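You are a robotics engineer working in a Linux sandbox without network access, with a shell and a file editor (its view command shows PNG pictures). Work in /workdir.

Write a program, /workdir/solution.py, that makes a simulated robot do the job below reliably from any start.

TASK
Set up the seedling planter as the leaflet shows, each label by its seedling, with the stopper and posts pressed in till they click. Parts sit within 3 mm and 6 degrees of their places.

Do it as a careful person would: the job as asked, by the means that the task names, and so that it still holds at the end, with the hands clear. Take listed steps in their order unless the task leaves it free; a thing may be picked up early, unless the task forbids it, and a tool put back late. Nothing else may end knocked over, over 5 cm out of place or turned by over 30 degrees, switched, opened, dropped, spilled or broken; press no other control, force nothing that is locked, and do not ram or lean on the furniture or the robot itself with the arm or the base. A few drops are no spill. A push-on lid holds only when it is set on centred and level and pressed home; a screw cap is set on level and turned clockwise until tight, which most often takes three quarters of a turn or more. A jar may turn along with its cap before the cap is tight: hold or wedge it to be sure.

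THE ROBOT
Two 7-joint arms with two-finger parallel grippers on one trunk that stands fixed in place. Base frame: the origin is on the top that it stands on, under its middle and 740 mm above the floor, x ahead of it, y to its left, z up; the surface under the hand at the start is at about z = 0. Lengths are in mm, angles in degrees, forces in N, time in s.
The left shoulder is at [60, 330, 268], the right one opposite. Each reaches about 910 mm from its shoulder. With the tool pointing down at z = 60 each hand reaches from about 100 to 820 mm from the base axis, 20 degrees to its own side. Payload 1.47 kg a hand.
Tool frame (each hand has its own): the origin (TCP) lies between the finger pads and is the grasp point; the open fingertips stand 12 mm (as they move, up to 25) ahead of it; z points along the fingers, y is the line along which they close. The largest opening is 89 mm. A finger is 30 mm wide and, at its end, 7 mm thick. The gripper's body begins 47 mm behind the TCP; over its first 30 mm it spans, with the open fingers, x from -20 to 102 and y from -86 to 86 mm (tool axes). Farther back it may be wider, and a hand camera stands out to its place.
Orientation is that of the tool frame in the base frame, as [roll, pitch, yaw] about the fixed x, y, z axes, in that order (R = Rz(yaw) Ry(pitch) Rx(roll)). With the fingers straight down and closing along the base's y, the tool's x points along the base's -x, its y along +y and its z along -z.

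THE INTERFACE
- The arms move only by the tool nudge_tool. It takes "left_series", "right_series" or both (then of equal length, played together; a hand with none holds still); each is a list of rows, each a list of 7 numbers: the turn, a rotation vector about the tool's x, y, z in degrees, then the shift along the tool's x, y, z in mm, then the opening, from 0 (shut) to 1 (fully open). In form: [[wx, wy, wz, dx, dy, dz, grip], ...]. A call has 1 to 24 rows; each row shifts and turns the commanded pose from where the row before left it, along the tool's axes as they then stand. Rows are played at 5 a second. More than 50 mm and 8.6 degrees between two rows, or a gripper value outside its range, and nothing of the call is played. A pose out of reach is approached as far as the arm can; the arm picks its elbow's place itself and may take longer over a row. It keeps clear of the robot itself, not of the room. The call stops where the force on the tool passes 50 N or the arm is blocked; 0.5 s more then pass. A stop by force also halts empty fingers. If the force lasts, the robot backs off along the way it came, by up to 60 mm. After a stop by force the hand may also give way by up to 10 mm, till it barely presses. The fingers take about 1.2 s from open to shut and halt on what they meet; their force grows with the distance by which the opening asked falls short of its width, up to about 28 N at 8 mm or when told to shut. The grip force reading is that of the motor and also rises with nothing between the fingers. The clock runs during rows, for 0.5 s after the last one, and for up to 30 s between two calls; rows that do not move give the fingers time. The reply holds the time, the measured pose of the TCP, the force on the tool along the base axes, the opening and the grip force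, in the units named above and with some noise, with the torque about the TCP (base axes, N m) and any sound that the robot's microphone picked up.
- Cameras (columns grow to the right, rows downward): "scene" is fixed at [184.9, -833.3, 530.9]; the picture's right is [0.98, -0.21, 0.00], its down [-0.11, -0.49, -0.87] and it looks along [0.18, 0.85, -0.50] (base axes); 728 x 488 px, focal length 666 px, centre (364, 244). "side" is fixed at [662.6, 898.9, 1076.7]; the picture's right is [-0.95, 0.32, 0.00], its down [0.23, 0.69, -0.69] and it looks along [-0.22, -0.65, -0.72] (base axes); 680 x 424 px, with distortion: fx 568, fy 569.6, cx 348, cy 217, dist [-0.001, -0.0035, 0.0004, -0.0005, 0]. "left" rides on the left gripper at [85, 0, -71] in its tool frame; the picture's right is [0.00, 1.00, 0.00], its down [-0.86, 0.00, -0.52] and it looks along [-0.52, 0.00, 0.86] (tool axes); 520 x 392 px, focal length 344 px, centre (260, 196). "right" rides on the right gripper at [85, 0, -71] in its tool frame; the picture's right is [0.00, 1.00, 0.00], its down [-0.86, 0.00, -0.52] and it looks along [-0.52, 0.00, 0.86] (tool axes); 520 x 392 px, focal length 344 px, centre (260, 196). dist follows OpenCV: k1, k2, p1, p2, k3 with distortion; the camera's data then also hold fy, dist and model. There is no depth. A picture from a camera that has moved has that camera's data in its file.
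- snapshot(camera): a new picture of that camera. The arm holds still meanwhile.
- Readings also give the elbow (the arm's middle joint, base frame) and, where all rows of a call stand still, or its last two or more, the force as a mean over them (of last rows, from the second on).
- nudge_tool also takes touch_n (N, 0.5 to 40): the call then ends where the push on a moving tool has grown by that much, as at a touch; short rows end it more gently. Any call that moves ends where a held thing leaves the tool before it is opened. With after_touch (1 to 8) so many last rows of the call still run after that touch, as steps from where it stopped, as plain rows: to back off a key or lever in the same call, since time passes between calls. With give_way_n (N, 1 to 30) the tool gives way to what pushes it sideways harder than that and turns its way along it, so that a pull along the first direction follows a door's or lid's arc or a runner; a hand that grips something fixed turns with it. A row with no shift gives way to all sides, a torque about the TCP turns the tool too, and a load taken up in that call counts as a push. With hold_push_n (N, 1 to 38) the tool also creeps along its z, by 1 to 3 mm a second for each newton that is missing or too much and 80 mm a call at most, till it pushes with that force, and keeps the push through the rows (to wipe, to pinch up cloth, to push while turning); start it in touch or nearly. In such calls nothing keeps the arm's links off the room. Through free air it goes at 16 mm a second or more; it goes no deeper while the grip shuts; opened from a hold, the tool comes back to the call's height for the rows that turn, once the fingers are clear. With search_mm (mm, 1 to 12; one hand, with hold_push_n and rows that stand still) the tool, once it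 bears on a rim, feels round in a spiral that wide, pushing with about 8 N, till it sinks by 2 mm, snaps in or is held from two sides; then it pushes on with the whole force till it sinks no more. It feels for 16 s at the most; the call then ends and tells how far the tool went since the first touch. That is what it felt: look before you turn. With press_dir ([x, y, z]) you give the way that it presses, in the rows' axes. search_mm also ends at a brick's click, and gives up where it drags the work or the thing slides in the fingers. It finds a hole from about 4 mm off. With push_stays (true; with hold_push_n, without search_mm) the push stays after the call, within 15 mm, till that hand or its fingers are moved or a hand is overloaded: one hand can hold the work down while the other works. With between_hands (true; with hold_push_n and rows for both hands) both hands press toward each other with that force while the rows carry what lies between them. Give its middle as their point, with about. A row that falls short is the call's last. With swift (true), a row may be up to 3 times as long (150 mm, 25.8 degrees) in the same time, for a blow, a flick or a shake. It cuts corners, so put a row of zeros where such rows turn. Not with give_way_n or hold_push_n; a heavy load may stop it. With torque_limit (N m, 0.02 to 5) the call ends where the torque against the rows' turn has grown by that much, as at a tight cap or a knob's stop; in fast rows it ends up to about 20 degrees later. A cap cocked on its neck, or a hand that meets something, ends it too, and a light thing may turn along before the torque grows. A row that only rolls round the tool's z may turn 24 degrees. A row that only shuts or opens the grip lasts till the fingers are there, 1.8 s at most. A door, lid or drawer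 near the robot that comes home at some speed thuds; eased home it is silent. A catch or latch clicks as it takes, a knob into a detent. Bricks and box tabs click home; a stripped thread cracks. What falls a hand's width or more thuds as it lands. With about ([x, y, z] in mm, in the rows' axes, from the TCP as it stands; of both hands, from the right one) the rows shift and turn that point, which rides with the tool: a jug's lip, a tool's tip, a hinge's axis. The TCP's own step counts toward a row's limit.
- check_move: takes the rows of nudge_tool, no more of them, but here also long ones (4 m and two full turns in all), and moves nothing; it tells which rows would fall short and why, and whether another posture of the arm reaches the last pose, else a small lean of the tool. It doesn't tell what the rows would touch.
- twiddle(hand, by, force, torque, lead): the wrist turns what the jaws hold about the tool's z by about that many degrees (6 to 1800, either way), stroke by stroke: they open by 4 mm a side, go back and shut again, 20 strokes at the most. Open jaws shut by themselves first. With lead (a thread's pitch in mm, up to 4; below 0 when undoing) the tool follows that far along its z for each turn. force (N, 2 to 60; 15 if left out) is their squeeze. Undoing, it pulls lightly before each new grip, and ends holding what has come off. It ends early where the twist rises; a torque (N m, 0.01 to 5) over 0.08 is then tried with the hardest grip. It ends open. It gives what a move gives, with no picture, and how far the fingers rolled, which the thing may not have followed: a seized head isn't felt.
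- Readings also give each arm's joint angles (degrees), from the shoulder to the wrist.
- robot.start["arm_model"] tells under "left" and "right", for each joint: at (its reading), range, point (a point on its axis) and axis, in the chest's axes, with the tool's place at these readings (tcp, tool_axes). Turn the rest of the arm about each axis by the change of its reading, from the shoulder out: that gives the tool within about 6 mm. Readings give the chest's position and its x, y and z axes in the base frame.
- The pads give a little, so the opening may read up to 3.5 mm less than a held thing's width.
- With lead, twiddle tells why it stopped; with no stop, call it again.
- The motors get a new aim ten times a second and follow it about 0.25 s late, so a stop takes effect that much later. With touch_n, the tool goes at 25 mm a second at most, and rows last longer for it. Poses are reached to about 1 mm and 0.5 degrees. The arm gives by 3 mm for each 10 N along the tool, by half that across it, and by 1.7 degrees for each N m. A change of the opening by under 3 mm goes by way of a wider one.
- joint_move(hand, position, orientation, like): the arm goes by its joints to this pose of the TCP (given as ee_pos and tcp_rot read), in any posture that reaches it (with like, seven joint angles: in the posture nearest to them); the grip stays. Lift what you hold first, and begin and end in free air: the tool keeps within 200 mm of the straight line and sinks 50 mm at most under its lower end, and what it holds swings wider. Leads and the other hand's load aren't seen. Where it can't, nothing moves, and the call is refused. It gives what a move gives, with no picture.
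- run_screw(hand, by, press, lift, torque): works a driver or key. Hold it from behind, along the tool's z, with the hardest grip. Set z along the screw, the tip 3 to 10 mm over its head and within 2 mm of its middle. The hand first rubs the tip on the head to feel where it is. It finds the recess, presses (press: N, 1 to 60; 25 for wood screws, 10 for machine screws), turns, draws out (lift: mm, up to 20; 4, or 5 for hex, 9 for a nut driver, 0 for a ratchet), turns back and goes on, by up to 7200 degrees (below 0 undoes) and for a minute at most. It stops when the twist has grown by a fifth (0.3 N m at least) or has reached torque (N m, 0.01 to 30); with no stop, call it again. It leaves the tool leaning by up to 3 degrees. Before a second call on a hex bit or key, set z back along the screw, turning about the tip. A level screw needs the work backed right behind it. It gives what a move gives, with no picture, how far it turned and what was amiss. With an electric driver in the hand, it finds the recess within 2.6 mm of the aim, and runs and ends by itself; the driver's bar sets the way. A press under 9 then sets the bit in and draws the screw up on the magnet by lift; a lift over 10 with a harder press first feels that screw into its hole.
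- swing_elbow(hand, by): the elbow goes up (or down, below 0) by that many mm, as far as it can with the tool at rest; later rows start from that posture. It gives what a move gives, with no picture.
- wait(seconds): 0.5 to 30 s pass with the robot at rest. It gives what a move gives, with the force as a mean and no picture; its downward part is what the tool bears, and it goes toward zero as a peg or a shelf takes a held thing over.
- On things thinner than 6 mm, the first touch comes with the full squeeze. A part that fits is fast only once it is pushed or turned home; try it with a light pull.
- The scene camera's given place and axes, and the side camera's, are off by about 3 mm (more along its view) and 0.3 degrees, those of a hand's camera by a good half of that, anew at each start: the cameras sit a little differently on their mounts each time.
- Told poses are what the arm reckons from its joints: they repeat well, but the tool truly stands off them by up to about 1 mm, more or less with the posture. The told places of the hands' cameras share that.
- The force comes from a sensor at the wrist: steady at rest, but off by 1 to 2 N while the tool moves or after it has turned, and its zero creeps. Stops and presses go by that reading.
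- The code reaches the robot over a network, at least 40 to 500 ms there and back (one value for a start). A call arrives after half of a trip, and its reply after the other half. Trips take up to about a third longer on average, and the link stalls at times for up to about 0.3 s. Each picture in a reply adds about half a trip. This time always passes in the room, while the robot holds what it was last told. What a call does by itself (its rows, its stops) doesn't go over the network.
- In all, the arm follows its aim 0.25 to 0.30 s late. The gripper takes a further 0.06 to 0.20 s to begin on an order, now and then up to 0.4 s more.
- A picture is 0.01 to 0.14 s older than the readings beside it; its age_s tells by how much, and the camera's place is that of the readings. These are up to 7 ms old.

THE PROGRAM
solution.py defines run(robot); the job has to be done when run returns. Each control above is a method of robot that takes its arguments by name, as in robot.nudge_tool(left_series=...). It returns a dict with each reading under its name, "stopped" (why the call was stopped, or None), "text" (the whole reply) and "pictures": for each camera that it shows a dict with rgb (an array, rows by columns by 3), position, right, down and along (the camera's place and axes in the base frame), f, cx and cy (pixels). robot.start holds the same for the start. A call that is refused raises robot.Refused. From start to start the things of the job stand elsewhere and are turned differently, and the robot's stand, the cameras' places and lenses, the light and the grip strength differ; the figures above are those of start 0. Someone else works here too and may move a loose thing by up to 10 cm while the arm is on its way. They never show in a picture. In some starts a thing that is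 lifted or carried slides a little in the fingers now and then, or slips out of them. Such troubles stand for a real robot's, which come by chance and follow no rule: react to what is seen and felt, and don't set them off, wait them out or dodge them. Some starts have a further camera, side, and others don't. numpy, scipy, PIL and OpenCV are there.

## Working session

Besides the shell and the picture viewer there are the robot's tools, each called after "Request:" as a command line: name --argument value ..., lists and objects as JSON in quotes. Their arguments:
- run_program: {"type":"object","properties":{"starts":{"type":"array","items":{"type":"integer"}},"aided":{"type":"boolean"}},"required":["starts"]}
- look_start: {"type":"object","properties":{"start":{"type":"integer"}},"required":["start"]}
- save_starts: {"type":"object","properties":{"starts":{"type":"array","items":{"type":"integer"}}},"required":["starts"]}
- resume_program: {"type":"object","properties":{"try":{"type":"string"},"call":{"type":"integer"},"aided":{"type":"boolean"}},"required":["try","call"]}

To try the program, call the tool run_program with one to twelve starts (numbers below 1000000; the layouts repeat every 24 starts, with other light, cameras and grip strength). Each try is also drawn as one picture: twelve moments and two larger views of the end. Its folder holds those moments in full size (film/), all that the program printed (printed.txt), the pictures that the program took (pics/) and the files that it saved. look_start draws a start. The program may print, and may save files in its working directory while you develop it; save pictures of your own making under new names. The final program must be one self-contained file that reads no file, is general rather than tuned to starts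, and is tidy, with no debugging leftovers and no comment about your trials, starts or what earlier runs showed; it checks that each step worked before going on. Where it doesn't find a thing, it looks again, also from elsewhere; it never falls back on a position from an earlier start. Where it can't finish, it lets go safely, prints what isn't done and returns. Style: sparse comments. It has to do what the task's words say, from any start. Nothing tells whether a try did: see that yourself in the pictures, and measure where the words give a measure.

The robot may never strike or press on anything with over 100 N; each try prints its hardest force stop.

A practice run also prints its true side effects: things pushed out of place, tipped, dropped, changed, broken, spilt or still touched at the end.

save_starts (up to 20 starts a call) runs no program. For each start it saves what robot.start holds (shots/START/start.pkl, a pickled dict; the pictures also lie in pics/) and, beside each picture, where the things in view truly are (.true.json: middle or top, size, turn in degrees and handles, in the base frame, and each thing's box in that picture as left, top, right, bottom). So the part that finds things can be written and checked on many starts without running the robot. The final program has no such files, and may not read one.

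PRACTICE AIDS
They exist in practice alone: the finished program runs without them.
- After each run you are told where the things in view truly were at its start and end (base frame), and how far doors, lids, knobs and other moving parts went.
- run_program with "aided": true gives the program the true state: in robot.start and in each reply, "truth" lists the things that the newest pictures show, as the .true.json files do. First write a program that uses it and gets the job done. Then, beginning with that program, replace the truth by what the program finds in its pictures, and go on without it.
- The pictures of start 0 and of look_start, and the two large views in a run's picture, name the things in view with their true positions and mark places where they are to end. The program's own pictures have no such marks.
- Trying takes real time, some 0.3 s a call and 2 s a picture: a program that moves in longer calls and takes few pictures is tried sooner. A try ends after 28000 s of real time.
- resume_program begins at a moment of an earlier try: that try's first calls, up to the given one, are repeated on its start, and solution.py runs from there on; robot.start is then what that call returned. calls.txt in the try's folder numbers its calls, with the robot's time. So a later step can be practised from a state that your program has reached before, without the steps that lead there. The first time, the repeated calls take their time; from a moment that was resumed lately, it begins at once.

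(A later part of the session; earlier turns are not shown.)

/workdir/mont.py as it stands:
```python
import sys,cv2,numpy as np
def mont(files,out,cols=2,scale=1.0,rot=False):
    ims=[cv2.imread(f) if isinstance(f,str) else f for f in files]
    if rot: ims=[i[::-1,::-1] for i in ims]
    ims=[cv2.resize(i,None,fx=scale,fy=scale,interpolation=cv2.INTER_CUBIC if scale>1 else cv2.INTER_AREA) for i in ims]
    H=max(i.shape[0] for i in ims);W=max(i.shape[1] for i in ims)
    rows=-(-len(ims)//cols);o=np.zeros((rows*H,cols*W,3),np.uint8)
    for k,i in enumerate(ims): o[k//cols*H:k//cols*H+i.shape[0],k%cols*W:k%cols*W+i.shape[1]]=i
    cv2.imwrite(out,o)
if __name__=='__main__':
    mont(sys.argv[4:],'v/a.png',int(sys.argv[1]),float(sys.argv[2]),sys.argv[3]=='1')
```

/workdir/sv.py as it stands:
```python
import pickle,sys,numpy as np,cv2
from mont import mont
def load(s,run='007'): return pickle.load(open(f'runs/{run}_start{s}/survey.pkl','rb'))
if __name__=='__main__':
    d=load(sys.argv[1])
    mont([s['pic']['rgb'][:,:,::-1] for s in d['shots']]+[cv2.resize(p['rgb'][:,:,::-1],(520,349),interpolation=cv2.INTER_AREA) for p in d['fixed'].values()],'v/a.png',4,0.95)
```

Request:
run_program --starts '[0,1,7,14]' --aided true

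```text
start 0: the program ran to its end; ended at 758 s after 473 calls; force stops 0; side effects: none; picture: runs/008_start0/film.png
truly, at the start (base frame, mm): planter trough middle [345.0, 38.0, 38.0], turned -95.0 degrees; planter deck middle [492.0, 318.0, 11.0], turned -2.0 degrees; net cup middle [485.0, 48.0, 26.0], turned 75.0 degrees; basil seedling middle [276.0, -304.0, 44.0], turned 119.0 degrees; basil label middle [435.0, -376.0, 26.0], turned -90.0 degrees; net cup middle [198.0, -191.0, 26.0], turned 169.0 degrees; radish seedling middle [362.0, -389.0, 44.0], turned -13.0 degrees; radish label middle [436.0, -216.0, 26.0], turned -90.0 degrees; net cup middle [531.0, -228.0, 26.0], turned 79.0 degrees; squash seedling middle [266.0, -215.0, 44.0], turned -92.0 degrees; squash label middle [435.0, -296.0, 26.0], turned -90.0 degrees; grow light bar middle [191.0, 53.0, 10.0], turned -94.0 degrees; filler stopper middle [254.0, 402.0, 12.0], turned -116.0 degrees; lamp post middle [358.0, 447.0, 95.0], turned -84.0 degrees; lamp post middle [423.0, 454.0, 95.0], turned -84.0 degrees; leaflet middle [689.0, -20.0, 133.0], turned -87.0 degrees
truly, at the end (base frame, mm): planter trough middle [342.0, 29.0, 38.0], turned -93.0 degrees; planter deck middle [342.0, 28.0, 69.0], turned -93.0 degrees; net cup middle [359.0, 125.0, 54.0], turned 72.0 degrees; basil seedling middle [360.0, 125.0, 76.0], turned 161.0 degrees; basil label middle [309.0, 127.0, 88.0], turned -93.0 degrees; net cup middle [356.0, 50.0, 54.0], turned 177.0 degrees; radish seedling middle [356.0, 50.0, 76.0], turned 72.0 degrees; radish label middle [305.0, 52.0, 88.0], turned -93.0 degrees; net cup middle [352.0, -25.0, 54.0], turned 104.0 degrees; squash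 seedling middle [352.0, -24.0, 76.0], turned -76.0 degrees; squash label middle [302.0, -23.0, 88.0], turned -93.0 degrees; grow light bar middle [342.0, 29.0, 233.0], turned -93.0 degrees; filler stopper middle [349.0, -86.0, 71.0], turned 102.0 degrees; lamp post middle [334.0, -128.0, 151.0], turned -153.0 degrees; lamp post middle [350.0, 186.0, 151.0], turned -122.0 degrees; leaflet middle [689.0, -20.0, 133.0], turned -87.0 degrees

start 1: the program crashed; ended at 65 s after 45 calls; force stops 0; side effects: none; picture: runs/008_start1/film.png
truly, at the start (base frame, mm): planter trough middle [335.0, 97.0, 38.0], turned -93.0 degrees; planter deck middle [260.0, 404.0, 11.0], turned -1.0 degrees; net cup middle [462.0, -43.0, 26.0], turned 104.0 degrees; basil seedling middle [362.0, -228.0, 44.0], turned 126.0 degrees; basil label middle [545.0, -284.0, 26.0], turned -61.0 degrees; net cup middle [459.0, 53.0, 26.0], turned -58.0 degrees; radish seedling middle [390.0, -303.0, 44.0], turned 160.0 degrees; radish label middle [468.0, -144.0, 26.0], turned -61.0 degrees; net cup middle [151.0, -187.0, 26.0], turned 167.0 degrees; squash seedling middle [235.0, -168.0, 44.0], turned -125.0 degrees; squash label middle [506.0, -214.0, 26.0], turned -61.0 degrees; grow light bar middle [177.0, 74.0, 10.0], turned -92.0 degrees; filler stopper middle [238.0, 537.0, 12.0], turned 47.0 degrees; lamp post middle [395.0, 525.0, 95.0], turned -106.0 degrees; lamp post middle [458.0, 508.0, 95.0], turned -106.0 degrees; label holder middle [506.0, -214.0, 9.0], turned -61.0 degrees
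truly, at the end (base frame, mm): planter trough middle [335.0, 97.0, 38.0], turned -93.0 degrees; planter deck middle [260.0, 404.0, 11.0], turned -1.0 degrees; net cup middle [462.0, -43.0, 26.0], turned 104.0 degrees; basil seedling middle [362.0, -228.0, 44.0], turned 126.0 degrees; basil label middle [545.0, -284.0, 26.0], turned -61.0 degrees; net cup middle [459.0, 53.0, 26.0], turned -58.0 degrees; radish seedling middle [390.0, -303.0, 44.0], turned 160.0 degrees; radish label middle [468.0, -144.0, 26.0], turned -61.0 degrees; net cup middle [151.0, -187.0, 26.0], turned 167.0 degrees; squash seedling middle [235.0, -168.0, 44.0], turned -125.0 degrees; squash label middle [506.0, -214.0, 26.0], turned -61.0 degrees; grow light bar middle [177.0, 74.0, 10.0], turned -92.0 degrees; filler stopper middle [238.0, 537.0, 12.0], turned 47.0 degrees; lamp post middle [395.0, 525.0, 95.0], turned -106.0 degrees; lamp post middle [458.0, 508.0, 95.0], turned -106.0 degrees; post holder middle [395.0, 525.0, 10.0], turned -106.0 degrees
-> [394.9, 430.0, 396.0] [179.8, -31.0, 0.1] F[0.0, -0.4, -0.3] T[0.02, -0.02, 0.03] o88.7/0.1  
  # 46.2 joint l [511.1 118.1 374.5]  -> [511.0, 117.6, 374.3] [180.0, -0.1, -10.1] F[-0.2, 0.3, 0.0] T[-0.06, 0.0, 0.01] o88.7/0.0 [20.  5.  6. 87. -1. 88. 16.] 
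  # 47.4 wait l [] {'seconds': 0.5} -> [511.2, 117.9, 374.6] [179.9, -0.2, -10.1] F[-0.4, -0.1, -0.1] T[-0.01, -0.04, 0.0] o88.7/0.0  
  # 50.4 joint l [330.  165.2 415.7]  -> [329.5, 165.1, 416.0] [-179.9, -30.9, -89.9] F[0.1, 0.1, -0.5] T[-0.07, 0.02, 0.01] o88.7/0.1 [ 10. -39.  -1. 126.  30.  87. -81.] 
  # 51.6 wait l [] {'seconds': 0.5} -> [329.8, 165.1, 415.9] [-180.0, -30.9, -89.8] F[-0.3, 0.0, -0.6] T[-0.05, -0.02, 0.03] o88.7/0.0  
  # 53.7 joint l [210.7  78.  374.5]  -> [210.5, 78.4, 374.0] [-179.9, 0.1, -150.1] F[-0.2, 0.1, -0.1] T[-0.01, -0.02, 0.02] o88.7/0.1 [ 58. -35.   0. 124.   0.  91. -91.] 
  # 54.9 wait l [] {'seconds': 0.5} -> [210.5, 78.3, 374.0] [180.0, 0.0, -150.1] F[-0.4, -0.1, -0.4] T[0.02, -0.04, 0.01] o88.7/0.0  
  # 56.7 joint l [357.3 157.6 336.8]  -> [357.9, 158.2, 336.8] [-179.9, 9.9, -100.1] F[0.1, -0.1, -0.4] T[0.01, 0.02, 0.0] o88.7/0.1 [ 36. -23.   0. 121.  -9.  86. -63.] 
  # 57.9 wait l [] {'seconds': 0.5} -> [357.1, 157.8, 337.0] [180.0, 9.9, -100.0] F[0.1, 0.0, -0.6] T[0.0, 0.02, 0.01] o88.7/0.0  
  # 60.2 joint l [386.5 397.5 334.2]  -> [386.7, 398.2, 334.5] [179.7, 4.8, 10.2] F[-0.3, 0.4, -0.3] T[-0.06, -0.04, 0.0] o88.7/0.0 [-12. -24.  -0. 122.   0.  87.  -2.] 
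  # 62.3 joint l [256.9 593.2 336.8]  -> [256.4, 593.5, 336.5] [-179.9, 10.0, 120.1] F[-0.1, -0.5, -0.2] T[0.07, 0.01, 0.01] o88.7/0.1 [-60. -25.   1. 123.   9.  88.  59.] 
  # 63.5 wait l [] {'seconds': 0.5} -> [256.6, 593.4, 336.4] [-179.8, 10.0, 120.0] F[-0.2, -0.4, -0.1] T[0.06, -0.01, 0.02] o88.7/0.1  
  # 65.3 joint l [293.9 605.3 415.7]  -> [293.9, 605.1, 415.3] [179.9, -31.0, 80.1] F[-0.3, 0.7, -0.7] T[-0.03, -0.04, -0.04] o88.7/0.1 [-38. -41.   0. 131. -22.  68.  47.] 
Traceback (most recent call last):
  File "solution.py", line 578, in run
    p=P.plan(kind,th.pose,host.pose@seat,sol(),(0,-15,15,-30,30)); h=p.hand; lift=shift(z=kind.depth+HOVER)
                                                                     ^^^^^^
AttributeError: 'NoneType' object has no attribute 'hand'

start 7: the program crashed; ended at 143 s after 115 calls; force stops 0; side effects: none; picture: runs/008_start7/film.png
truly, at the start (base frame, mm): planter trough middle [409.0, 111.0, 38.0], turned 59.0 degrees; planter deck middle [383.0, 375.0, 11.0], turned 0.0 degrees; net cup middle [70.0, -141.0, 26.0], turned -71.0 degrees; basil seedling middle [229.0, -240.0, 44.0], turned -106.0 degrees; basil label middle [451.0, -290.0, 26.0], turned -96.0 degrees; net cup middle [552.0, -379.0, 26.0], turned 124.0 degrees; radish seedling middle [304.0, -203.0, 44.0], turned 127.0 degrees; radish label middle [467.0, -131.0, 26.0], turned -96.0 degrees; net cup middle [295.0, -367.0, 26.0], turned -35.0 degrees; squash seedling middle [300.0, -112.0, 44.0], turned -61.0 degrees; squash label middle [459.0, -210.0, 26.0], turned -96.0 degrees; grow light bar middle [148.0, 98.0, 10.0], turned -110.0 degrees; filler stopper middle [283.0, 548.0, 12.0], turned -139.0 degrees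; lamp post middle [432.0, 489.0, 95.0], turned -101.0 degrees; lamp post middle [496.0, 477.0, 95.0], turned -101.0 degrees; label holder middle [459.0, -210.0, 9.0], turned -96.0 degrees
truly, at the end (base frame, mm): planter trough middle [409.0, 112.0, 38.0], turned 59.0 degrees; planter deck middle [410.0, 111.0, 69.0], turned 59.0 degrees; net cup middle [70.0, -141.0, 26.0], turned -71.0 degrees; basil seedling middle [229.0, -240.0, 44.0], turned -106.0 degrees; basil label middle [451.0, -290.0, 26.0], turned -96.0 degrees; net cup middle [552.0, -379.0, 26.0], turned 124.0 degrees; radish seedling middle [304.0, -203.0, 44.0], turned 127.0 degrees; radish label middle [467.0, -131.0, 26.0], turned -96.0 degrees; net cup middle [295.0, -367.0, 26.0], turned -35.0 degrees; squash seedling middle [300.0, -112.0, 44.0], turned -61.0 degrees; squash label middle [459.0, -210.0, 26.0], turned -96.0 degrees; grow light bar middle [148.0, 98.0, 10.0], turned -110.0 degrees; filler stopper middle [458.0, 215.0, 71.0], turned -88.0 degrees; lamp post middle [432.0, 489.0, 95.0], turned -101.0 degrees; lamp post middle [496.0, 477.0, 95.0], turned -101.0 degrees; leaflet middle [679.0, 179.0, 133.0], turned -85.0 degrees
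pped in row 3 (left hand): it sank and bears again, or is held from two sides; the commanded pose is now the measured one']
   high 6.3
  # 133.5 nudge l 3x[0. 0. 0. 0. 0. 0.] g0 {'hold_push_n': 12, 'press_dir': [-0.0, -0.0, 1.0]} -> [458.0, 216.7, 99.6] [-179.7, -0.1, 58.8] F[-7.1, 2.0, 14.1] T[0.03, 0.13, -0.02] o25.5/23.8  
   high 6.3
  # 134.7 nudge l 3x[0. 0. 0. 0. 0. 0.] g0 {'hold_push_n': 20, 'press_dir': [-0.0, -0.0, 1.0]} -> [458.1, 216.7, 99.5] [-179.7, -0.1, 58.8] F[-10.1, 2.8, 20.6] T[0.07, 0.24, -0.02] o25.5/23.7  
   high 6.2
  # 135.9 nudge l 3x[0. 0. 0. 0. 0. 0.] g0 {'hold_push_n': 30, 'press_dir': [-0.0, -0.0, 1.0]} -> [458.8, 217.1, 94.1] [-179.6, -0.1, 58.8] F[-10.2, 3.6, 20.6] T[0.08, 0.23, -0.02] o25.5/23.9  
   high 0.8
  # 137.6 nudge l 1x[0. 0. 0. 0. 0. 0.] g36  -> [458.6, 217.2, 93.8] [-179.7, -0.1, 58.8] F[-0.1, 0.0, 0.2] T[0.01, -0.02, 0.01] o36.5/0.2  
  # 139.0 nudge l 4x[  0.   -0.    0.    0.1  -0.4 -60. ] g36  -> [457.8, 216.5, 144.6] [-179.8, -0.2, 58.8] F[0.1, 0.0, -0.3] T[0.0, 0.02, 0.0] o36.5/0.0  
  # 140.1 wait l [] {'seconds': 0.5} -> [457.7, 216.5, 144.2] [-179.7, -0.1, 58.8] F[0.2, -0.3, -0.1] T[0.03, 0.03, -0.01] o36.5/0.1  
   TRUE 1 done [458.0, 215.0, 71.0] -88.0 0 [59.0, 82.0] think [458.6 217.3  56.8] 58.8
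STEP 2 net cup left 11 pitch 0 lean 0
  # 142.1 nudge l 1x[0. 0. 0. 0. 0. 0.] g71  -> [457.7, 216.5, 144.1] [-179.7, -0.1, 58.8] F[0.2, -0.3, -0.2] T[0.04, 0.03, -0.01] o71.4/0.1  
  # REFUSED joint_move left [  70.  -141.   154.6] [ 89.   5.   0. 123.   0.  51. -57.] it found no way there; nothing moved
  # 143.3 joint l [457.6 216.7 219.9]  -> [457.6, 216.3, 220.4] [-179.8, -0.2, 58.8] F[0.2, -0.3, -0.2] T[0.04, 0.04, 0.0] o71.4/0.1 [ 12. -10.   4. 129.   0.  61.  74.] 
  # REFUSED joint_move left [  70.  -141.   219.9] [ 89.   1.  -0. 117.   0.  62. -57.] it found no way there; nothing moved
Traceback (most recent call last):
  File "solution.py", line 582, in run
    b.travel(h,lift@p.take.pose@p.grip,sol()+th.solids(),p.take.joints)
    ~~~~~~~~^^^^^^^^^^^^^^^^^^^^^^^^^^^^^^^^^^^^^^^^^^^^^^^^^^^^^^^^^^^
  File "solution.py", line 381, in travel
    raise Trouble(f"the {hand} arm finds no way to {place_of(pose).round()}")
<run_path>.Trouble: the left arm finds no way to [  70. -141.  155.]

start 14: the program ran to its end; ended at 684 s after 466 calls; force stops 0; side effects: none; picture: runs/008_start14/film.png
truly, at the start (base frame, mm): planter trough middle [344.0, -97.0, 38.0], turned -90.0 degrees; planter deck middle [395.0, 166.0, 11.0], turned 4.0 degrees; net cup middle [144.0, -114.0, 26.0], turned 137.0 degrees; basil seedling middle [338.0, -399.0, 44.0], turned -51.0 degrees; basil label middle [434.0, -540.0, 26.0], turned -96.0 degrees; net cup middle [460.0, -231.0, 26.0], turned -143.0 degrees; radish seedling middle [296.0, -504.0, 44.0], turned -22.0 degrees; radish label middle [452.0, -380.0, 26.0], turned -96.0 degrees; net cup middle [174.0, -428.0, 26.0], turned 44.0 degrees; squash seedling middle [331.0, -311.0, 44.0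], turned 103.0 degrees; squash label middle [443.0, -460.0, 26.0], turned -96.0 degrees; grow light bar middle [243.0, -149.0, 10.0], turned -90.0 degrees; filler stopper middle [387.0, 377.0, 12.0], turned 155.0 degrees; lamp post middle [387.0, 295.0, 95.0], turned -103.0 degrees; lamp post middle [450.0, 280.0, 95.0], turned -103.0 degrees; label holder middle [443.0, -460.0, 9.0], turned -96.0 degrees
truly, at the end (base frame, mm): planter trough middle [348.0, -102.0, 38.0], turned -90.0 degrees; planter deck middle [348.0, -104.0, 69.0], turned -91.0 degrees; net cup middle [362.0, -7.0, 54.0], turned -144.0 degrees; basil seedling middle [361.0, -7.0, 76.0], turned 79.0 degrees; basil label middle [311.0, -6.0, 88.0], turned -91.0 degrees; net cup middle [361.0, -81.0, 54.0], turned -150.0 degrees; radish seedling middle [361.0, -81.0, 76.0], turned 89.0 degrees; radish label middle [311.0, -81.0, 88.0], turned -91.0 degrees; net cup middle [360.0, -156.0, 54.0], turned 134.0 degrees; squash seedling middle [360.0, -156.0, 76.0], turned 89.0 degrees; squash label middle [310.0, -156.0, 88.0], turned -91.0 degrees; grow light bar middle [348.0, -103.0, 233.0], turned -90.0 degrees; filler stopper middle [353.0, -218.0, 80.0], turned 13.0 degrees; lamp post middle [347.0, -259.0, 151.0], turned -150.0 degrees; lamp post middle [349.0, 55.0, 151.0], turned -135.0 degrees; leaflet middle [650.0, -200.0, 133.0], turned -85.0 degrees
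```

```bash
cd /workdir; cat > lg.py <<'E'
import sys,re
# lg.py file regex : compact call log lines
for l in open(sys.argv[1]):
    if not re.search(sys.argv[2],l): continue
    l=re.sub(r"'press_dir': \[[^\]]*\]|; the commanded pose is now the measured one|\((left|right) hand\)|[{}']|nudge |3x\[0. 0. 0. 0. 0. 0.\]|topped in row \d+",'',l)
    l=re.sub(r'-?0\.(?=[ \]])','0',l); print(re.sub(r' +',' ',l.replace(',','')).strip()[:int(sys.argv[3]) if len(sys.argv)>3 else 400])
E
python3 lg.py runs/008_start0/printed.txt "STEP|hold_push|'touch_n': 4|TRUE.*(near|done)|goal" | head -75
```

```text
STEP 0 planter deck left 8 pitch 0 lean 0
goal [307.1 41.3 94. ] -95.0
TRUE 0 near [345.0 39.0 94.0] -95.0 0 [83.0 106.0] think [345.1 38.7 83.4] -95.0
# 103.2 l 11x[ 0 0 0 0 0 31.] g0 touch_n: 4 -> [307.6 41.8 108.7] [180.0 0.6 -94.8] F[0.0 0.4 -0.5] T[0.15 -0.06 0.02] o13.9/28.0 ["s : the force on the tool changed by as much as was asked; the commanded pose now lies on the rows line as far along as the tool got"]
# 110.1 l g0 hold_push_n: 10 search_mm: 4 -> [306.6 40.7 93.4] [180.0 0.0 -94.8] F[0.8 -0.6 -0.1] T[0.17 -0.05 0.07] o13.9/28.0 [the left tool went since the first touch: [-1.3 -0.5 -12.9] s : it sank and bears again or is held from two sides]
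TRUE 0 done [345.0 38.0 69.0] -95.0 0 [58.0 80.0] think [344.5 37.5 58.4] -94.8
STEP 1 filler stopper left 21 pitch 15 lean 0
goal [346.8 -79. 96.4] -95.0
TRUE 1 near [348.0 -77.0 86.0] 100.0 1 [74.0 98.0] think [347.5 -78.1 74.6] -95.0
# 153.5 l 9x[-0.3 0 0.1 5. 0.5 24.1] g0 touch_n: 4 -> [347.3 -80.2 99.9] [-179.8 15.0 -94.9] F[0.3 -0.1 1.1] T[0.02 0.13 0.02] o25.5/27.8 [heard: snap "s : the force on the tool changed by as much as was asked; the commanded pose now lies on the rows line as far along as the tool got"]
# 155.0 l g0 hold_push_n: 12 -> [347.8 -81.0 99.9] [-179.9 15.0 -94.9] F[-1.8 3.1 13.2] T[0.2 0.2 0.01] o25.5/27.7
# 156.4 l g0 hold_push_n: 20 -> [347.8 -81.1 99.8] [-179.9 15.0 -94.9] F[-4.3 6.8 21.5] T[0.3 0.24 0.0] o25.5/28.0
# 157.9 l g0 hold_push_n: 30 -> [347.9 -81.2 99.7] [-179.8 15.1 -94.8] F[-7.4 11.4 31.8] T[0.39 0.25 0.05] o25.5/27.8
TRUE 1 done [348.0 -78.0 71.0] 100.0 0 [59.0 82.0] think [348.2 -78.7 59.3] -94.9
STEP 2 net cup right 10 pitch 0 lean 0
goal [366.3 131.6 90.6] -5.0
TRUE 2 near [366.0 132.0 100.0] 70.0 0 [74.0 126.0] think [365.8 131.7 74.6] -4.8
# 202.9 r 18x[0 0 0 0 0 54.] g0 touch_n: 4 -> [366.1 132.5 92.9] [-179.9 0.1 -4.8] F[-0.4 0.4 0.7] T[-0.03 -0.02 -0.01] o51.3/26.8 ["s : the force on the tool changed by as much as was asked; the commanded pose now lies on the rows line as far along as the tool got"]
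TRUE 2 done [366.0 132.0 54.0] 70.0 0 [28.0 80.0] think [366. 132.6 28.3] -4.8
STEP 3 net cup left 12 pitch 0 lean 0
goal [359.8 56.9 90.6] -5.0
TRUE 3 near [359.0 57.0 100.0] 175.0 0 [73.0 126.0] think [359.7 56.4 74.4] -5.1
# 249.6 l 19x[0 0 0 0 0 54.] g0 touch_n: 4 -> [360.4 57.0 93.4] [179.7 0.1 -5.1] F[-0.2 0.3 0.7] T[-0.03 -0.04 0.0] o52.7/27.1 ["s : the force on the tool changed by as much as was asked; the commanded pose now lies on the rows line as far along as the tool got"]
TRUE 3 done [359.0 57.0 54.0] 175.0 0 [28.0 80.0] think [360.3 56.7 28.8] -5.1
STEP 4 net cup right 11 pitch 0 lean 0
goal [352.2 -17.8 90.6] -5.0
TRUE 4 near [353.0 -18.0 100.0] 100.0 0 [74.0 126.0] think [351.9 -17.8 74.2] -5.0
# 291.7 r 18x[ 0 0 0 0 0 54.] g0 touch_n: 4 -> [352.2 -18.0 92.5] [-179.7 0.1 -5.0] F[-0.2 0.1 0.5] T[-0.02 0.05 -0.01] o51.3/26.8 ["s : the force on the tool changed by as much as was asked; the commanded pose now lies on the rows line as far along as the tool got"]
TRUE 4 done [353.0 -18.0 54.0] 100.0 0 [28.0 80.0] think [352.1 -17.7 27.9] -5.0
STEP 5 basil seedling left 10 pitch 0 lean 0
goal [366. 132. 108.5] -35.0
TRUE 5 near [366.0 132.0 131.0] 159.0 0 [88.0 175.0] think [365.9 131.6 87.7] -35.0
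# 338.1 l 21x[ 0 0 0 0 0 63.] g0 touch_n: 4 -> [366.4 131.4 109.9] [179.9 0.0 -35.0] F[-0.1 0.3 0.9] T[-0.02 0.03 0.0] o31.3/27.8 ["s : the force on the tool changed by as much as was asked; the commanded pose now lies on the rows line as far along as the tool got"]
TRUE 5 done [366.0 132.0 76.0] 159.0 0 [32.0 119.0] think [366.3 131.3 32.4] -35.0
STEP 6 radish seedling right 8 pitch 0 lean 0
goal [359. 57. 108.5] 85.0
TRUE 6 near [358.0 58.0 131.0] 70.0 0 [88.0 175.0] think [358.8 56.5 88.5] 85.0
# 380.3 r 21x[ 0 0 0 0 0 63.] g0 touch_n: 4 -> [359.5 56.6 110.0] [-179.7 -0.1 84.9] F[0.0 -0.1 0.6] T[-0.02 0.0 0.0] o31.6/27.7 ["s : the force on the tool changed by as much as was asked; the commanded pose now lies on the rows line as far along as the tool got"]
TRUE 6 done [358.0 58.0 76.0] 70.0 0 [32.0 119.0] think [359.1 56.8 32.5] 84.9
STEP 7 squash seedling left 7 pitch 0 lean 0
goal [353. -18. 108.5] -80.0
TRUE 7 near [353.0 -18.0 132.0] -80.0 1 [88.0 176.0] think [352.8 -18. 88.2] -80.2
# 426.6 l 22x[0 0 0 0 0 63.] g0 touch_n: 4 -> [352.8 -18.5 152.8] [179.9 0.1 -80.2] F[0.1 0.0 -0.4] T[-0.01 0.01 -0.01] o31.6/27.5 ["s : the force on the tool changed by as much as was asked; the commanded pose now lies on the rows line as far along as the tool got"]
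# 446.6 l g0 hold_push_n: 10 search_mm: 4 -> [349.9 -13.1 109.3] [179.7 -1.4 -79.1] F[-6.8 -8.7 8.8] T[-0.19 0.27 0.03] o31.6/27.5 [the left tool went since the first touch: [-3.5 5.8 -0.2]]
TRUE 7 done [350.0 -14.0 76.0] -80.0 0 [32.0 119.0] think [349.9 -15. 31.8] -79.1
STEP 8 basil label right 11 pitch 0 lean 0
goal [313.5 137.9 110.6] 85.0
TRUE 8 near [313.0 136.0 107.0] -95.0 0 [89.0 126.0] think [313.5 137.9 87.9] -95.3
# 493.1 r 9x[0 0 0 0 0 27.] g0 touch_n: 4 -> [313.8 138.0 122.4] [-180.0 0.0 84.6] F[0.1 0.4 0.0] T[0.05 0.0 0.0] o4.1/25.6 ["s : the force on the tool changed by as much as was asked; the commanded pose now lies on the rows line as far along as the tool got"]
# 511.3 r g0 hold_push_n: 10 search_mm: 4 -> [316.0 137.5 111.8] [-179.1 0.5 85.8] F[-6.2 -1.7 8.1] T[0.1 0.19 -0.03] o4.1/25.7 [the right tool went since the first touch: [1.8 -0.9 0.0]]
TRUE 8 done [314.0 136.0 88.0] -95.0 0 [69.0 106.0] think [315.3 137.2 68.2] -94.2
STEP 9 radish label right 11 pitch 0 lean 0
goal [307. 60.2 110.6] 85.0
TRUE 9 near [306.0 59.0 107.0] -95.0 0 [89.0 126.0] think [307.4 59.7 88.3] -95.2
# 553.2 r 10x[0 0 0 0 0 27.] g0 touch_n: 4 -> [307.6 60.5 122.1] [-180.0 0.1 84.8] F[-0.1 0.0 -0.1] T[0.0 -0.02 -0.01] o4.1/25.7 ["s : the force on the tool changed by as much as was asked; the commanded pose now lies on the rows line as far along as the tool got"]
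# 571.5 r g0 hold_push_n: 10 search_mm: 4 -> [309.2 53.5 112.7] [179.5 -0.9 85.7] F[3.6 8.3 4.4] T[0.11 -0.09 0.01] o4.1/25.3 [the right tool went since the first touch: [1.6 -6.9 0.1]]
TRUE 9 done [308.0 53.0 88.0] -94.0 0 [69.0 106.0] think [309.6 54.2 69.1] -94.3
STEP 10 squash label right 12 pitch 0 lean 0
goal [303.3 -22.2 110.6] 86.0
TRUE 10 near [303.0 -23.0 106.0] -94.0 0 [88.0 125.0] think [303.5 -22.9 87.4] -94.2
# 610.5 r 10x[ 0 0 0 0 0 27.] g0 touch_n: 4 -> [304.0 -21.7 122.4] [179.7 0.1 85.8] F[0.0 0.8 0.5] T[0.05 0.0 0.0] o4.1/26.0 ["s : the force on the tool changed by as much as was asked; the commanded pose now lies on the rows line as far along as the tool got"]
# 614.0 r g0 hold_push_n: 10 search_mm: 4 -> [304.7 -20.5 112.5] [179.9 -0.2 85.7] F[-0.4 -0.1 1.4] T[0.04 0.02 0.01] o4.1/25.7 [the right tool went since the first touch: [0.2 0.5 -9.1] s : it sank and bears again or is held from two sides]
TRUE 10 done [304.0 -21.0 88.0] -94.0 0 [69.0 106.0] think [304.8 -20.4 68.9] -94.3
STEP 11 lamp post left 7 pitch 0 lean 0
goal [ 334. -126.6 219. ] -64.0
TRUE 11 near [333.0 -127.0 171.0] -154.0 0 [84.0 258.0] think [ 333.5 -128.6 83.7] -64.3
# 658.1 l 9x[-0.1 -0.4 -0.3 -0.5 -1.6 25.7] g0 touch_n: 4 -> [334.1 -127.3 219.3] [179.8 -0.1 -63.8] F[-0.1 -0.4 -1.5] T[0.0 -0.1 -0.01] o16.0/28.0 [heard: snap "s : the force on the tool changed by as much as was asked; the commanded pose now lies on the rows line as far along as the tool got"]
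# 659.6 l g0 hold_push_n: 12 -> [334.2 -127.5 219.2] [179.8 -0.3 -63.9] F[-4.5 5.1 14.5] T[0.21 0.06 0.01] o16.0/27.8
# 661.0 l g0 hold_push_n: 20 -> [334.0 -128.1 219.2] [179.8 -0.4 -63.7] F[-4.6 7.1 20.6] T[0.12 0.05 0.05] o16.0/28.6
# 662.5 l g0 hold_push_n: 30 -> [334.9 -129.9 213.8] [179.8 -0.6 -63.9] F[-3.7 4.2 20.7] T[0.13 0.06 0.0] o16.0/27.9
TRUE 11 done [334.0 -128.0 151.0] -153.0 0 [64.0 238.0] think [ 335.1 -131.6 58.8] -63.9
STEP 12 lamp post left 6 pitch 0 lean 0
goal [350.2 185.8 219. ] -18.0
TRUE 12 near [350.0 187.0 171.0] -123.0 0 [84.0 258.0] think [351.6 186.9 84. ] -18.1
# 701.1 l 9x[ 0 -0.3 -0.1 -0.2 1.5 26. ] g0 touch_n: 4 -> [351.0 185.1 218.8] [-179.8 0.0 -18.1] F[0.9 -0.3 -1.8] T[-0.04 0.04 -0.02] o15.6/28.7 [heard: snap "s : the force on the tool changed by as much as was asked; the commanded pose now lies on the rows line as far along as the tool got"]
```

```bash
cd /workdir && sed -i 's/|topped in row \\d+"/|topped in row \\d+|the force on the tool changed by as much as was asked; the commanded pose now lies on the rows. line as far along as the tool got"/' lg.py; python3 lg.py runs/008_start0/printed.txt . | sed -n '/STEP 13/,$p' | grep -v "wait\|joint"; echo; python3 lg.py runs/008_start14/printed.txt "STEP|search_mm|'touch_n': 4|TRUE.*(near|done)|TRUE (0|13)|goal" | cut -c1-230 | awk '/STEP (0|1|13) /{p=1} /STEP 2 /{p=0} p||/search/'; python3 - <<'E'
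from sv import *
d=load(0,'008')
S={s['tag']:s for s in d['shots']}
mont([S[f'{k} {t}']['pic']['rgb'][:,:,::-1] for k in(0,1,3,6) for t in('hover','lifted','over','near')],'v/a.png',4,0.95)
mont([S[f'{k} {t}']['pic']['rgb'][:,:,::-1] for k in(9,11,13) for t in('hover','lifted','over','near')],'v/b.png',4,0.95)
E
```

```text
STEP 13 grow light bar right 8 pitch 0 lean 0
# 716.9 r 1x[0 0 0 0 0 0] g62 -> [293.8 -605.0 415.4] [179.8 -31.1 -80.0] F[1.2 1.8 0.3] T[-0.21 0.15 -0.1] o62.6/0.0
# 725.6 r 1x[-0.1 0.3 -0.2 0.2 0 -0.4] g62 -> [191.2 52.9 89.4] [180.0 -0.4 86.3] F[0.0 0.0 0.1] T[0.01 0.01 0.0] o62.6/0.1
# 726.9 r 2x[0 0 0 0 0 32.] g62 -> [191.4 53.1 57.8] [-180.0 -0.3 86.3] F[0.0 0.0 0.1] T[0.01 -0.01 0.01] o62.6/0.1
# 729.1 r 7x[0 0 0 0 0 30] g62 touch_n: 6 -> [191.3 53.7 27.6] [-180.0 -0.3 86.3] F[-0.1 0.0 0.1] T[-0.01 -0.02 0.0] o62.6/0.2
# 733.1 r 1x[0 0 0 0 0 0] g0 -> [191.2 53.8 27.9] [179.9 -0.4 86.4] F[-0.3 0.6 0.9] T[-0.37 0.0 -0.03] o43.9/27.5
TRUE 13 shut [190.0 53.0 10.0] -94.0 0 [0.0 19.0] think [191. 53. 0] -94.0
# 736.5 r 4x[ 0 0 0 0 0 -20] g0 -> [191.3 53.7 47.7] [179.9 -0.4 86.3] F[0.0 0.0 -1.7] T[0.0 0.01 0.0] o43.9/27.9
# 737.9 r 3x[ 0 0 0 0 0 -42.] g0 -> [191.2 53.3 89.7] [179.9 -0.4 86.3] F[0.3 0.1 -2.0] T[-0.02 0.05 -0.01] o43.9/28.1
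TRUE 13 lifted [190.0 53.0 71.0] -94.0 0 [61.0 81.0] think [191.3 53.5 62.3] 86.3
TRUE 13 over [340.0 29.0 298.0] -93.0 0 [287.0 308.0] think [340.8 29.6 288.7] 87.0
goal [342. 29. 253.4] 87.0
# 747.6 r 3x[0 -0.1 0 -0.6 1.2 42.8] g0 -> [343.2 28.9 272.9] [-180.0 -0.1 87.0] F[-0.1 0.1 -1.5] T[-0.01 -0.01 -0.01] o43.9/27.9
TRUE 13 near [342.0 29.0 255.0] -93.0 0 [244.0 265.0] think [343.2 28.9 245.5] 87.0
# 752.3 r 9x[0 -0.1 0 0 -1.2 25.5] g0 touch_n: 4 -> [342.9 28.9 251.2] [180.0 -0.4 87.1] F[-0.2 0.0 -0.4] T[0.21 -0.02 0.03] o43.9/27.9 ["s : the force on the tool changed by as much as was asked; the commanded pose now lies on the rows line as far along as the tool got"]
high -2.2
# 753.8 r 1x[0 0 0 0 0 0] g54 -> [342.9 28.9 251.2] [-180.0 0.1 87.1] F[0.2 0.0 0.1] T[0.0 0.03 0.0] o54.4/0.1
# 755.6 r 5x[ 0 0 0 0.4 0 -62. ] g54 -> [342.8 28.6 312.9] [-180.0 0.1 87.0] F[-0.1 0.1 -0.2] T[-0.02 0.0 -0.01] o54.4/0.0
TRUE 13 done [342.0 29.0 233.0] -93.0 0 [223.0 242.0] think [342.9 29.1 223.8] 87.1


STEP 0 planter deck left 22 pitch 0 lean 10
TRUE 0 shut [395.0 167.0 11.0] 4.0 0 [0.0 22.0] think [395. 166. 0] 4.0
TRUE 0 lifted [396.0 166.0 70.0] 4.0 7 [51.0 89.0] think [395.7 164.4 62.4] 3.6
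TRUE 0 over [345.0 -97.0 134.0] -90.0 2 [121.0 147.0] think [344.7 -96.2 125.8] -89.9
goal [306. -97. 94.] -90.0
TRUE 0 near [343.0 -98.0 91.0] -90.0 2 [77.0 106.0] think [343.4 -97.5 83.7] -89.9
# 100.1 l 11x[0 0 0 0 0 31.] g0 touch_n: 4 -> [306.0 -97.5 106.8] [-179.9 -1.0 -89.8] F[-0.2 0.8 0.7] T[-0.31 0.02 -0.01] o14.0/25.8 ["s : the force on the tool changed by as much as was asked; the commanded pose now lies on the r
# 105.9 l g0 hold_push_n: 10 search_mm: 4 -> [305.0 -96.5 97.5] [-179.3 3.4 -89.9] F[-0.8 0.4 2.1] T[0.15 -0.05 0.04] o14.0/26.7 [the left tool went since the first touch: [-1.4 1.1 -9.2] s : it sank and bears again or is held fro
TRUE 0 done [343.0 -96.0 69.0] -90.0 0 [58.0 80.0] think [343.4 -94.4 63.1] -89.9
STEP 1 filler stopper left 12 pitch 0 lean 0
goal [ 355. -210 93.3] -90.0
TRUE 1 near [353.0 -210.0 85.0] 14.0 176 [72.0 97.0] think [ 354.8 -210.8 75.1] -89.9
# 145.8 l 8x[0 0 0 0 0 24.] g0 touch_n: 4 -> [355.1 -210.8 107.5] [179.9 -0.3 -89.9] F[-0.4 0.4 0.6] T[-0.03 -0.03 -0.01] o21.6/26.3 ["s : the force on the tool changed by as much as was asked; the commanded pose now lies on the r
# 163.2 l g0 hold_push_n: 10 search_mm: 4 -> [354.4 -210.9 107.3] [-179.9 -0.4 -90.9] F[-1.6 1.0 8.4] T[0.02 0.12 -0.01] o21.2/26.0 [the left tool went since the first touch: [-0.6 -0.2 -0.1]]
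TRUE 1 done [353.0 -214.0 80.0] 14.0 180 [68.0 91.0] think [ 356.1 -214.4 69.8] -90.2
# 287.9 r g0 hold_push_n: 10 search_mm: 4 -> [359.9 -149.5 95.4] [-179.9 14.6 30.0] F[-0.3 0.1 0.6] T[0.0 0.01 0.01] o51.1/25.6 [the right tool went since the first touch: [1.0 1.1 -36.0] s : it sank and bears again or is held fro
# 341.7 r g0 hold_push_n: 10 search_mm: 4 -> [359.7 -4.0 108.9] [-179.7 -1.1 47.4] F[-2.4 10.2 5.0] T[0.22 0.09 0.01] o31.3/25.9 [the right tool went since the first touch: [1.8 -3.0 -0.5]]
# 468.9 r g0 hold_push_n: 10 search_mm: 4 -> [309.7 -1.9 112.2] [179.4 1.7 89.2] F[-2.9 -8.5 8.5] T[-0.16 0.09 0.02] o4.0/24.0 [the right tool went since the first touch: [0.3 -0.4 0.1]]
# 513.5 r g0 hold_push_n: 10 search_mm: 4 -> [311.6 -82.2 112.7] [-179.8 -0.6 89.5] F[0.0 0.0 1.0] T[-0.08 0.02 0.0] o4.0/24.0 [the right tool went since the first touch: [2.4 -4.0 0.1] s : it sank and bears again or is held from 
# 553.0 r g0 hold_push_n: 10 search_mm: 4 -> [309.7 -157.2 112.7] [179.4 -0.5 88.8] F[-0.2 0.0 0.9] T[-0.08 0.01 -0.01] o4.0/24.0 [the right tool went since the first touch: [-1.5 -0.3 -9.1] s : it sank and bears again or is held 
STEP 13 grow light bar left 24 pitch 0 lean 10
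TRUE 13 shut [241.0 -149.0 10.0] -90.0 0 [0.0 19.0] think [ 243. -149. 0] -90.0
TRUE 13 lifted [241.0 -149.0 72.0] -90.0 0 [62.0 81.0] think [ 242.5 -149.3 67. ] -90.1
TRUE 13 over [348.0 -102.0 292.0] -90.0 10 [279.0 306.0] think [ 348.6 -101.7 287.5] -89.9
goal [ 348. -102. 253.4] -90.0
TRUE 13 near [347.0 -102.0 251.0] -90.0 10 [238.0 264.0] think [ 347.1 -102.4 246.5] -89.9
# 676.6 l 9x[ 0 0 0 0 0 26.] g0 touch_n: 4 -> [347.5 -102.7 262.4] [180.0 0.4 -90.1] F[-0.1 -0.2 -1.7] T[-0.09 -0.03 0.0] o45.4/24.9 ["s : the force on the tool changed by as much as was asked; the commanded pose now lies on the r
# 679.1 l g0 hold_push_n: 10 search_mm: 4 -> [348.0 -102.9 256.1] [-179.1 -0.1 -90.4] F[0.3 0.1 -0.9] T[0.18 0.0 0.01] o45.4/24.0 [the left tool went since the first touch: [0.5 0.2 -6.2] s : it sank and bears again or is held fro
TRUE 13 done [348.0 -103.0 233.0] -90.0 0 [223.0 242.0] think [ 348.4 -103. 228.7] -90.4
```

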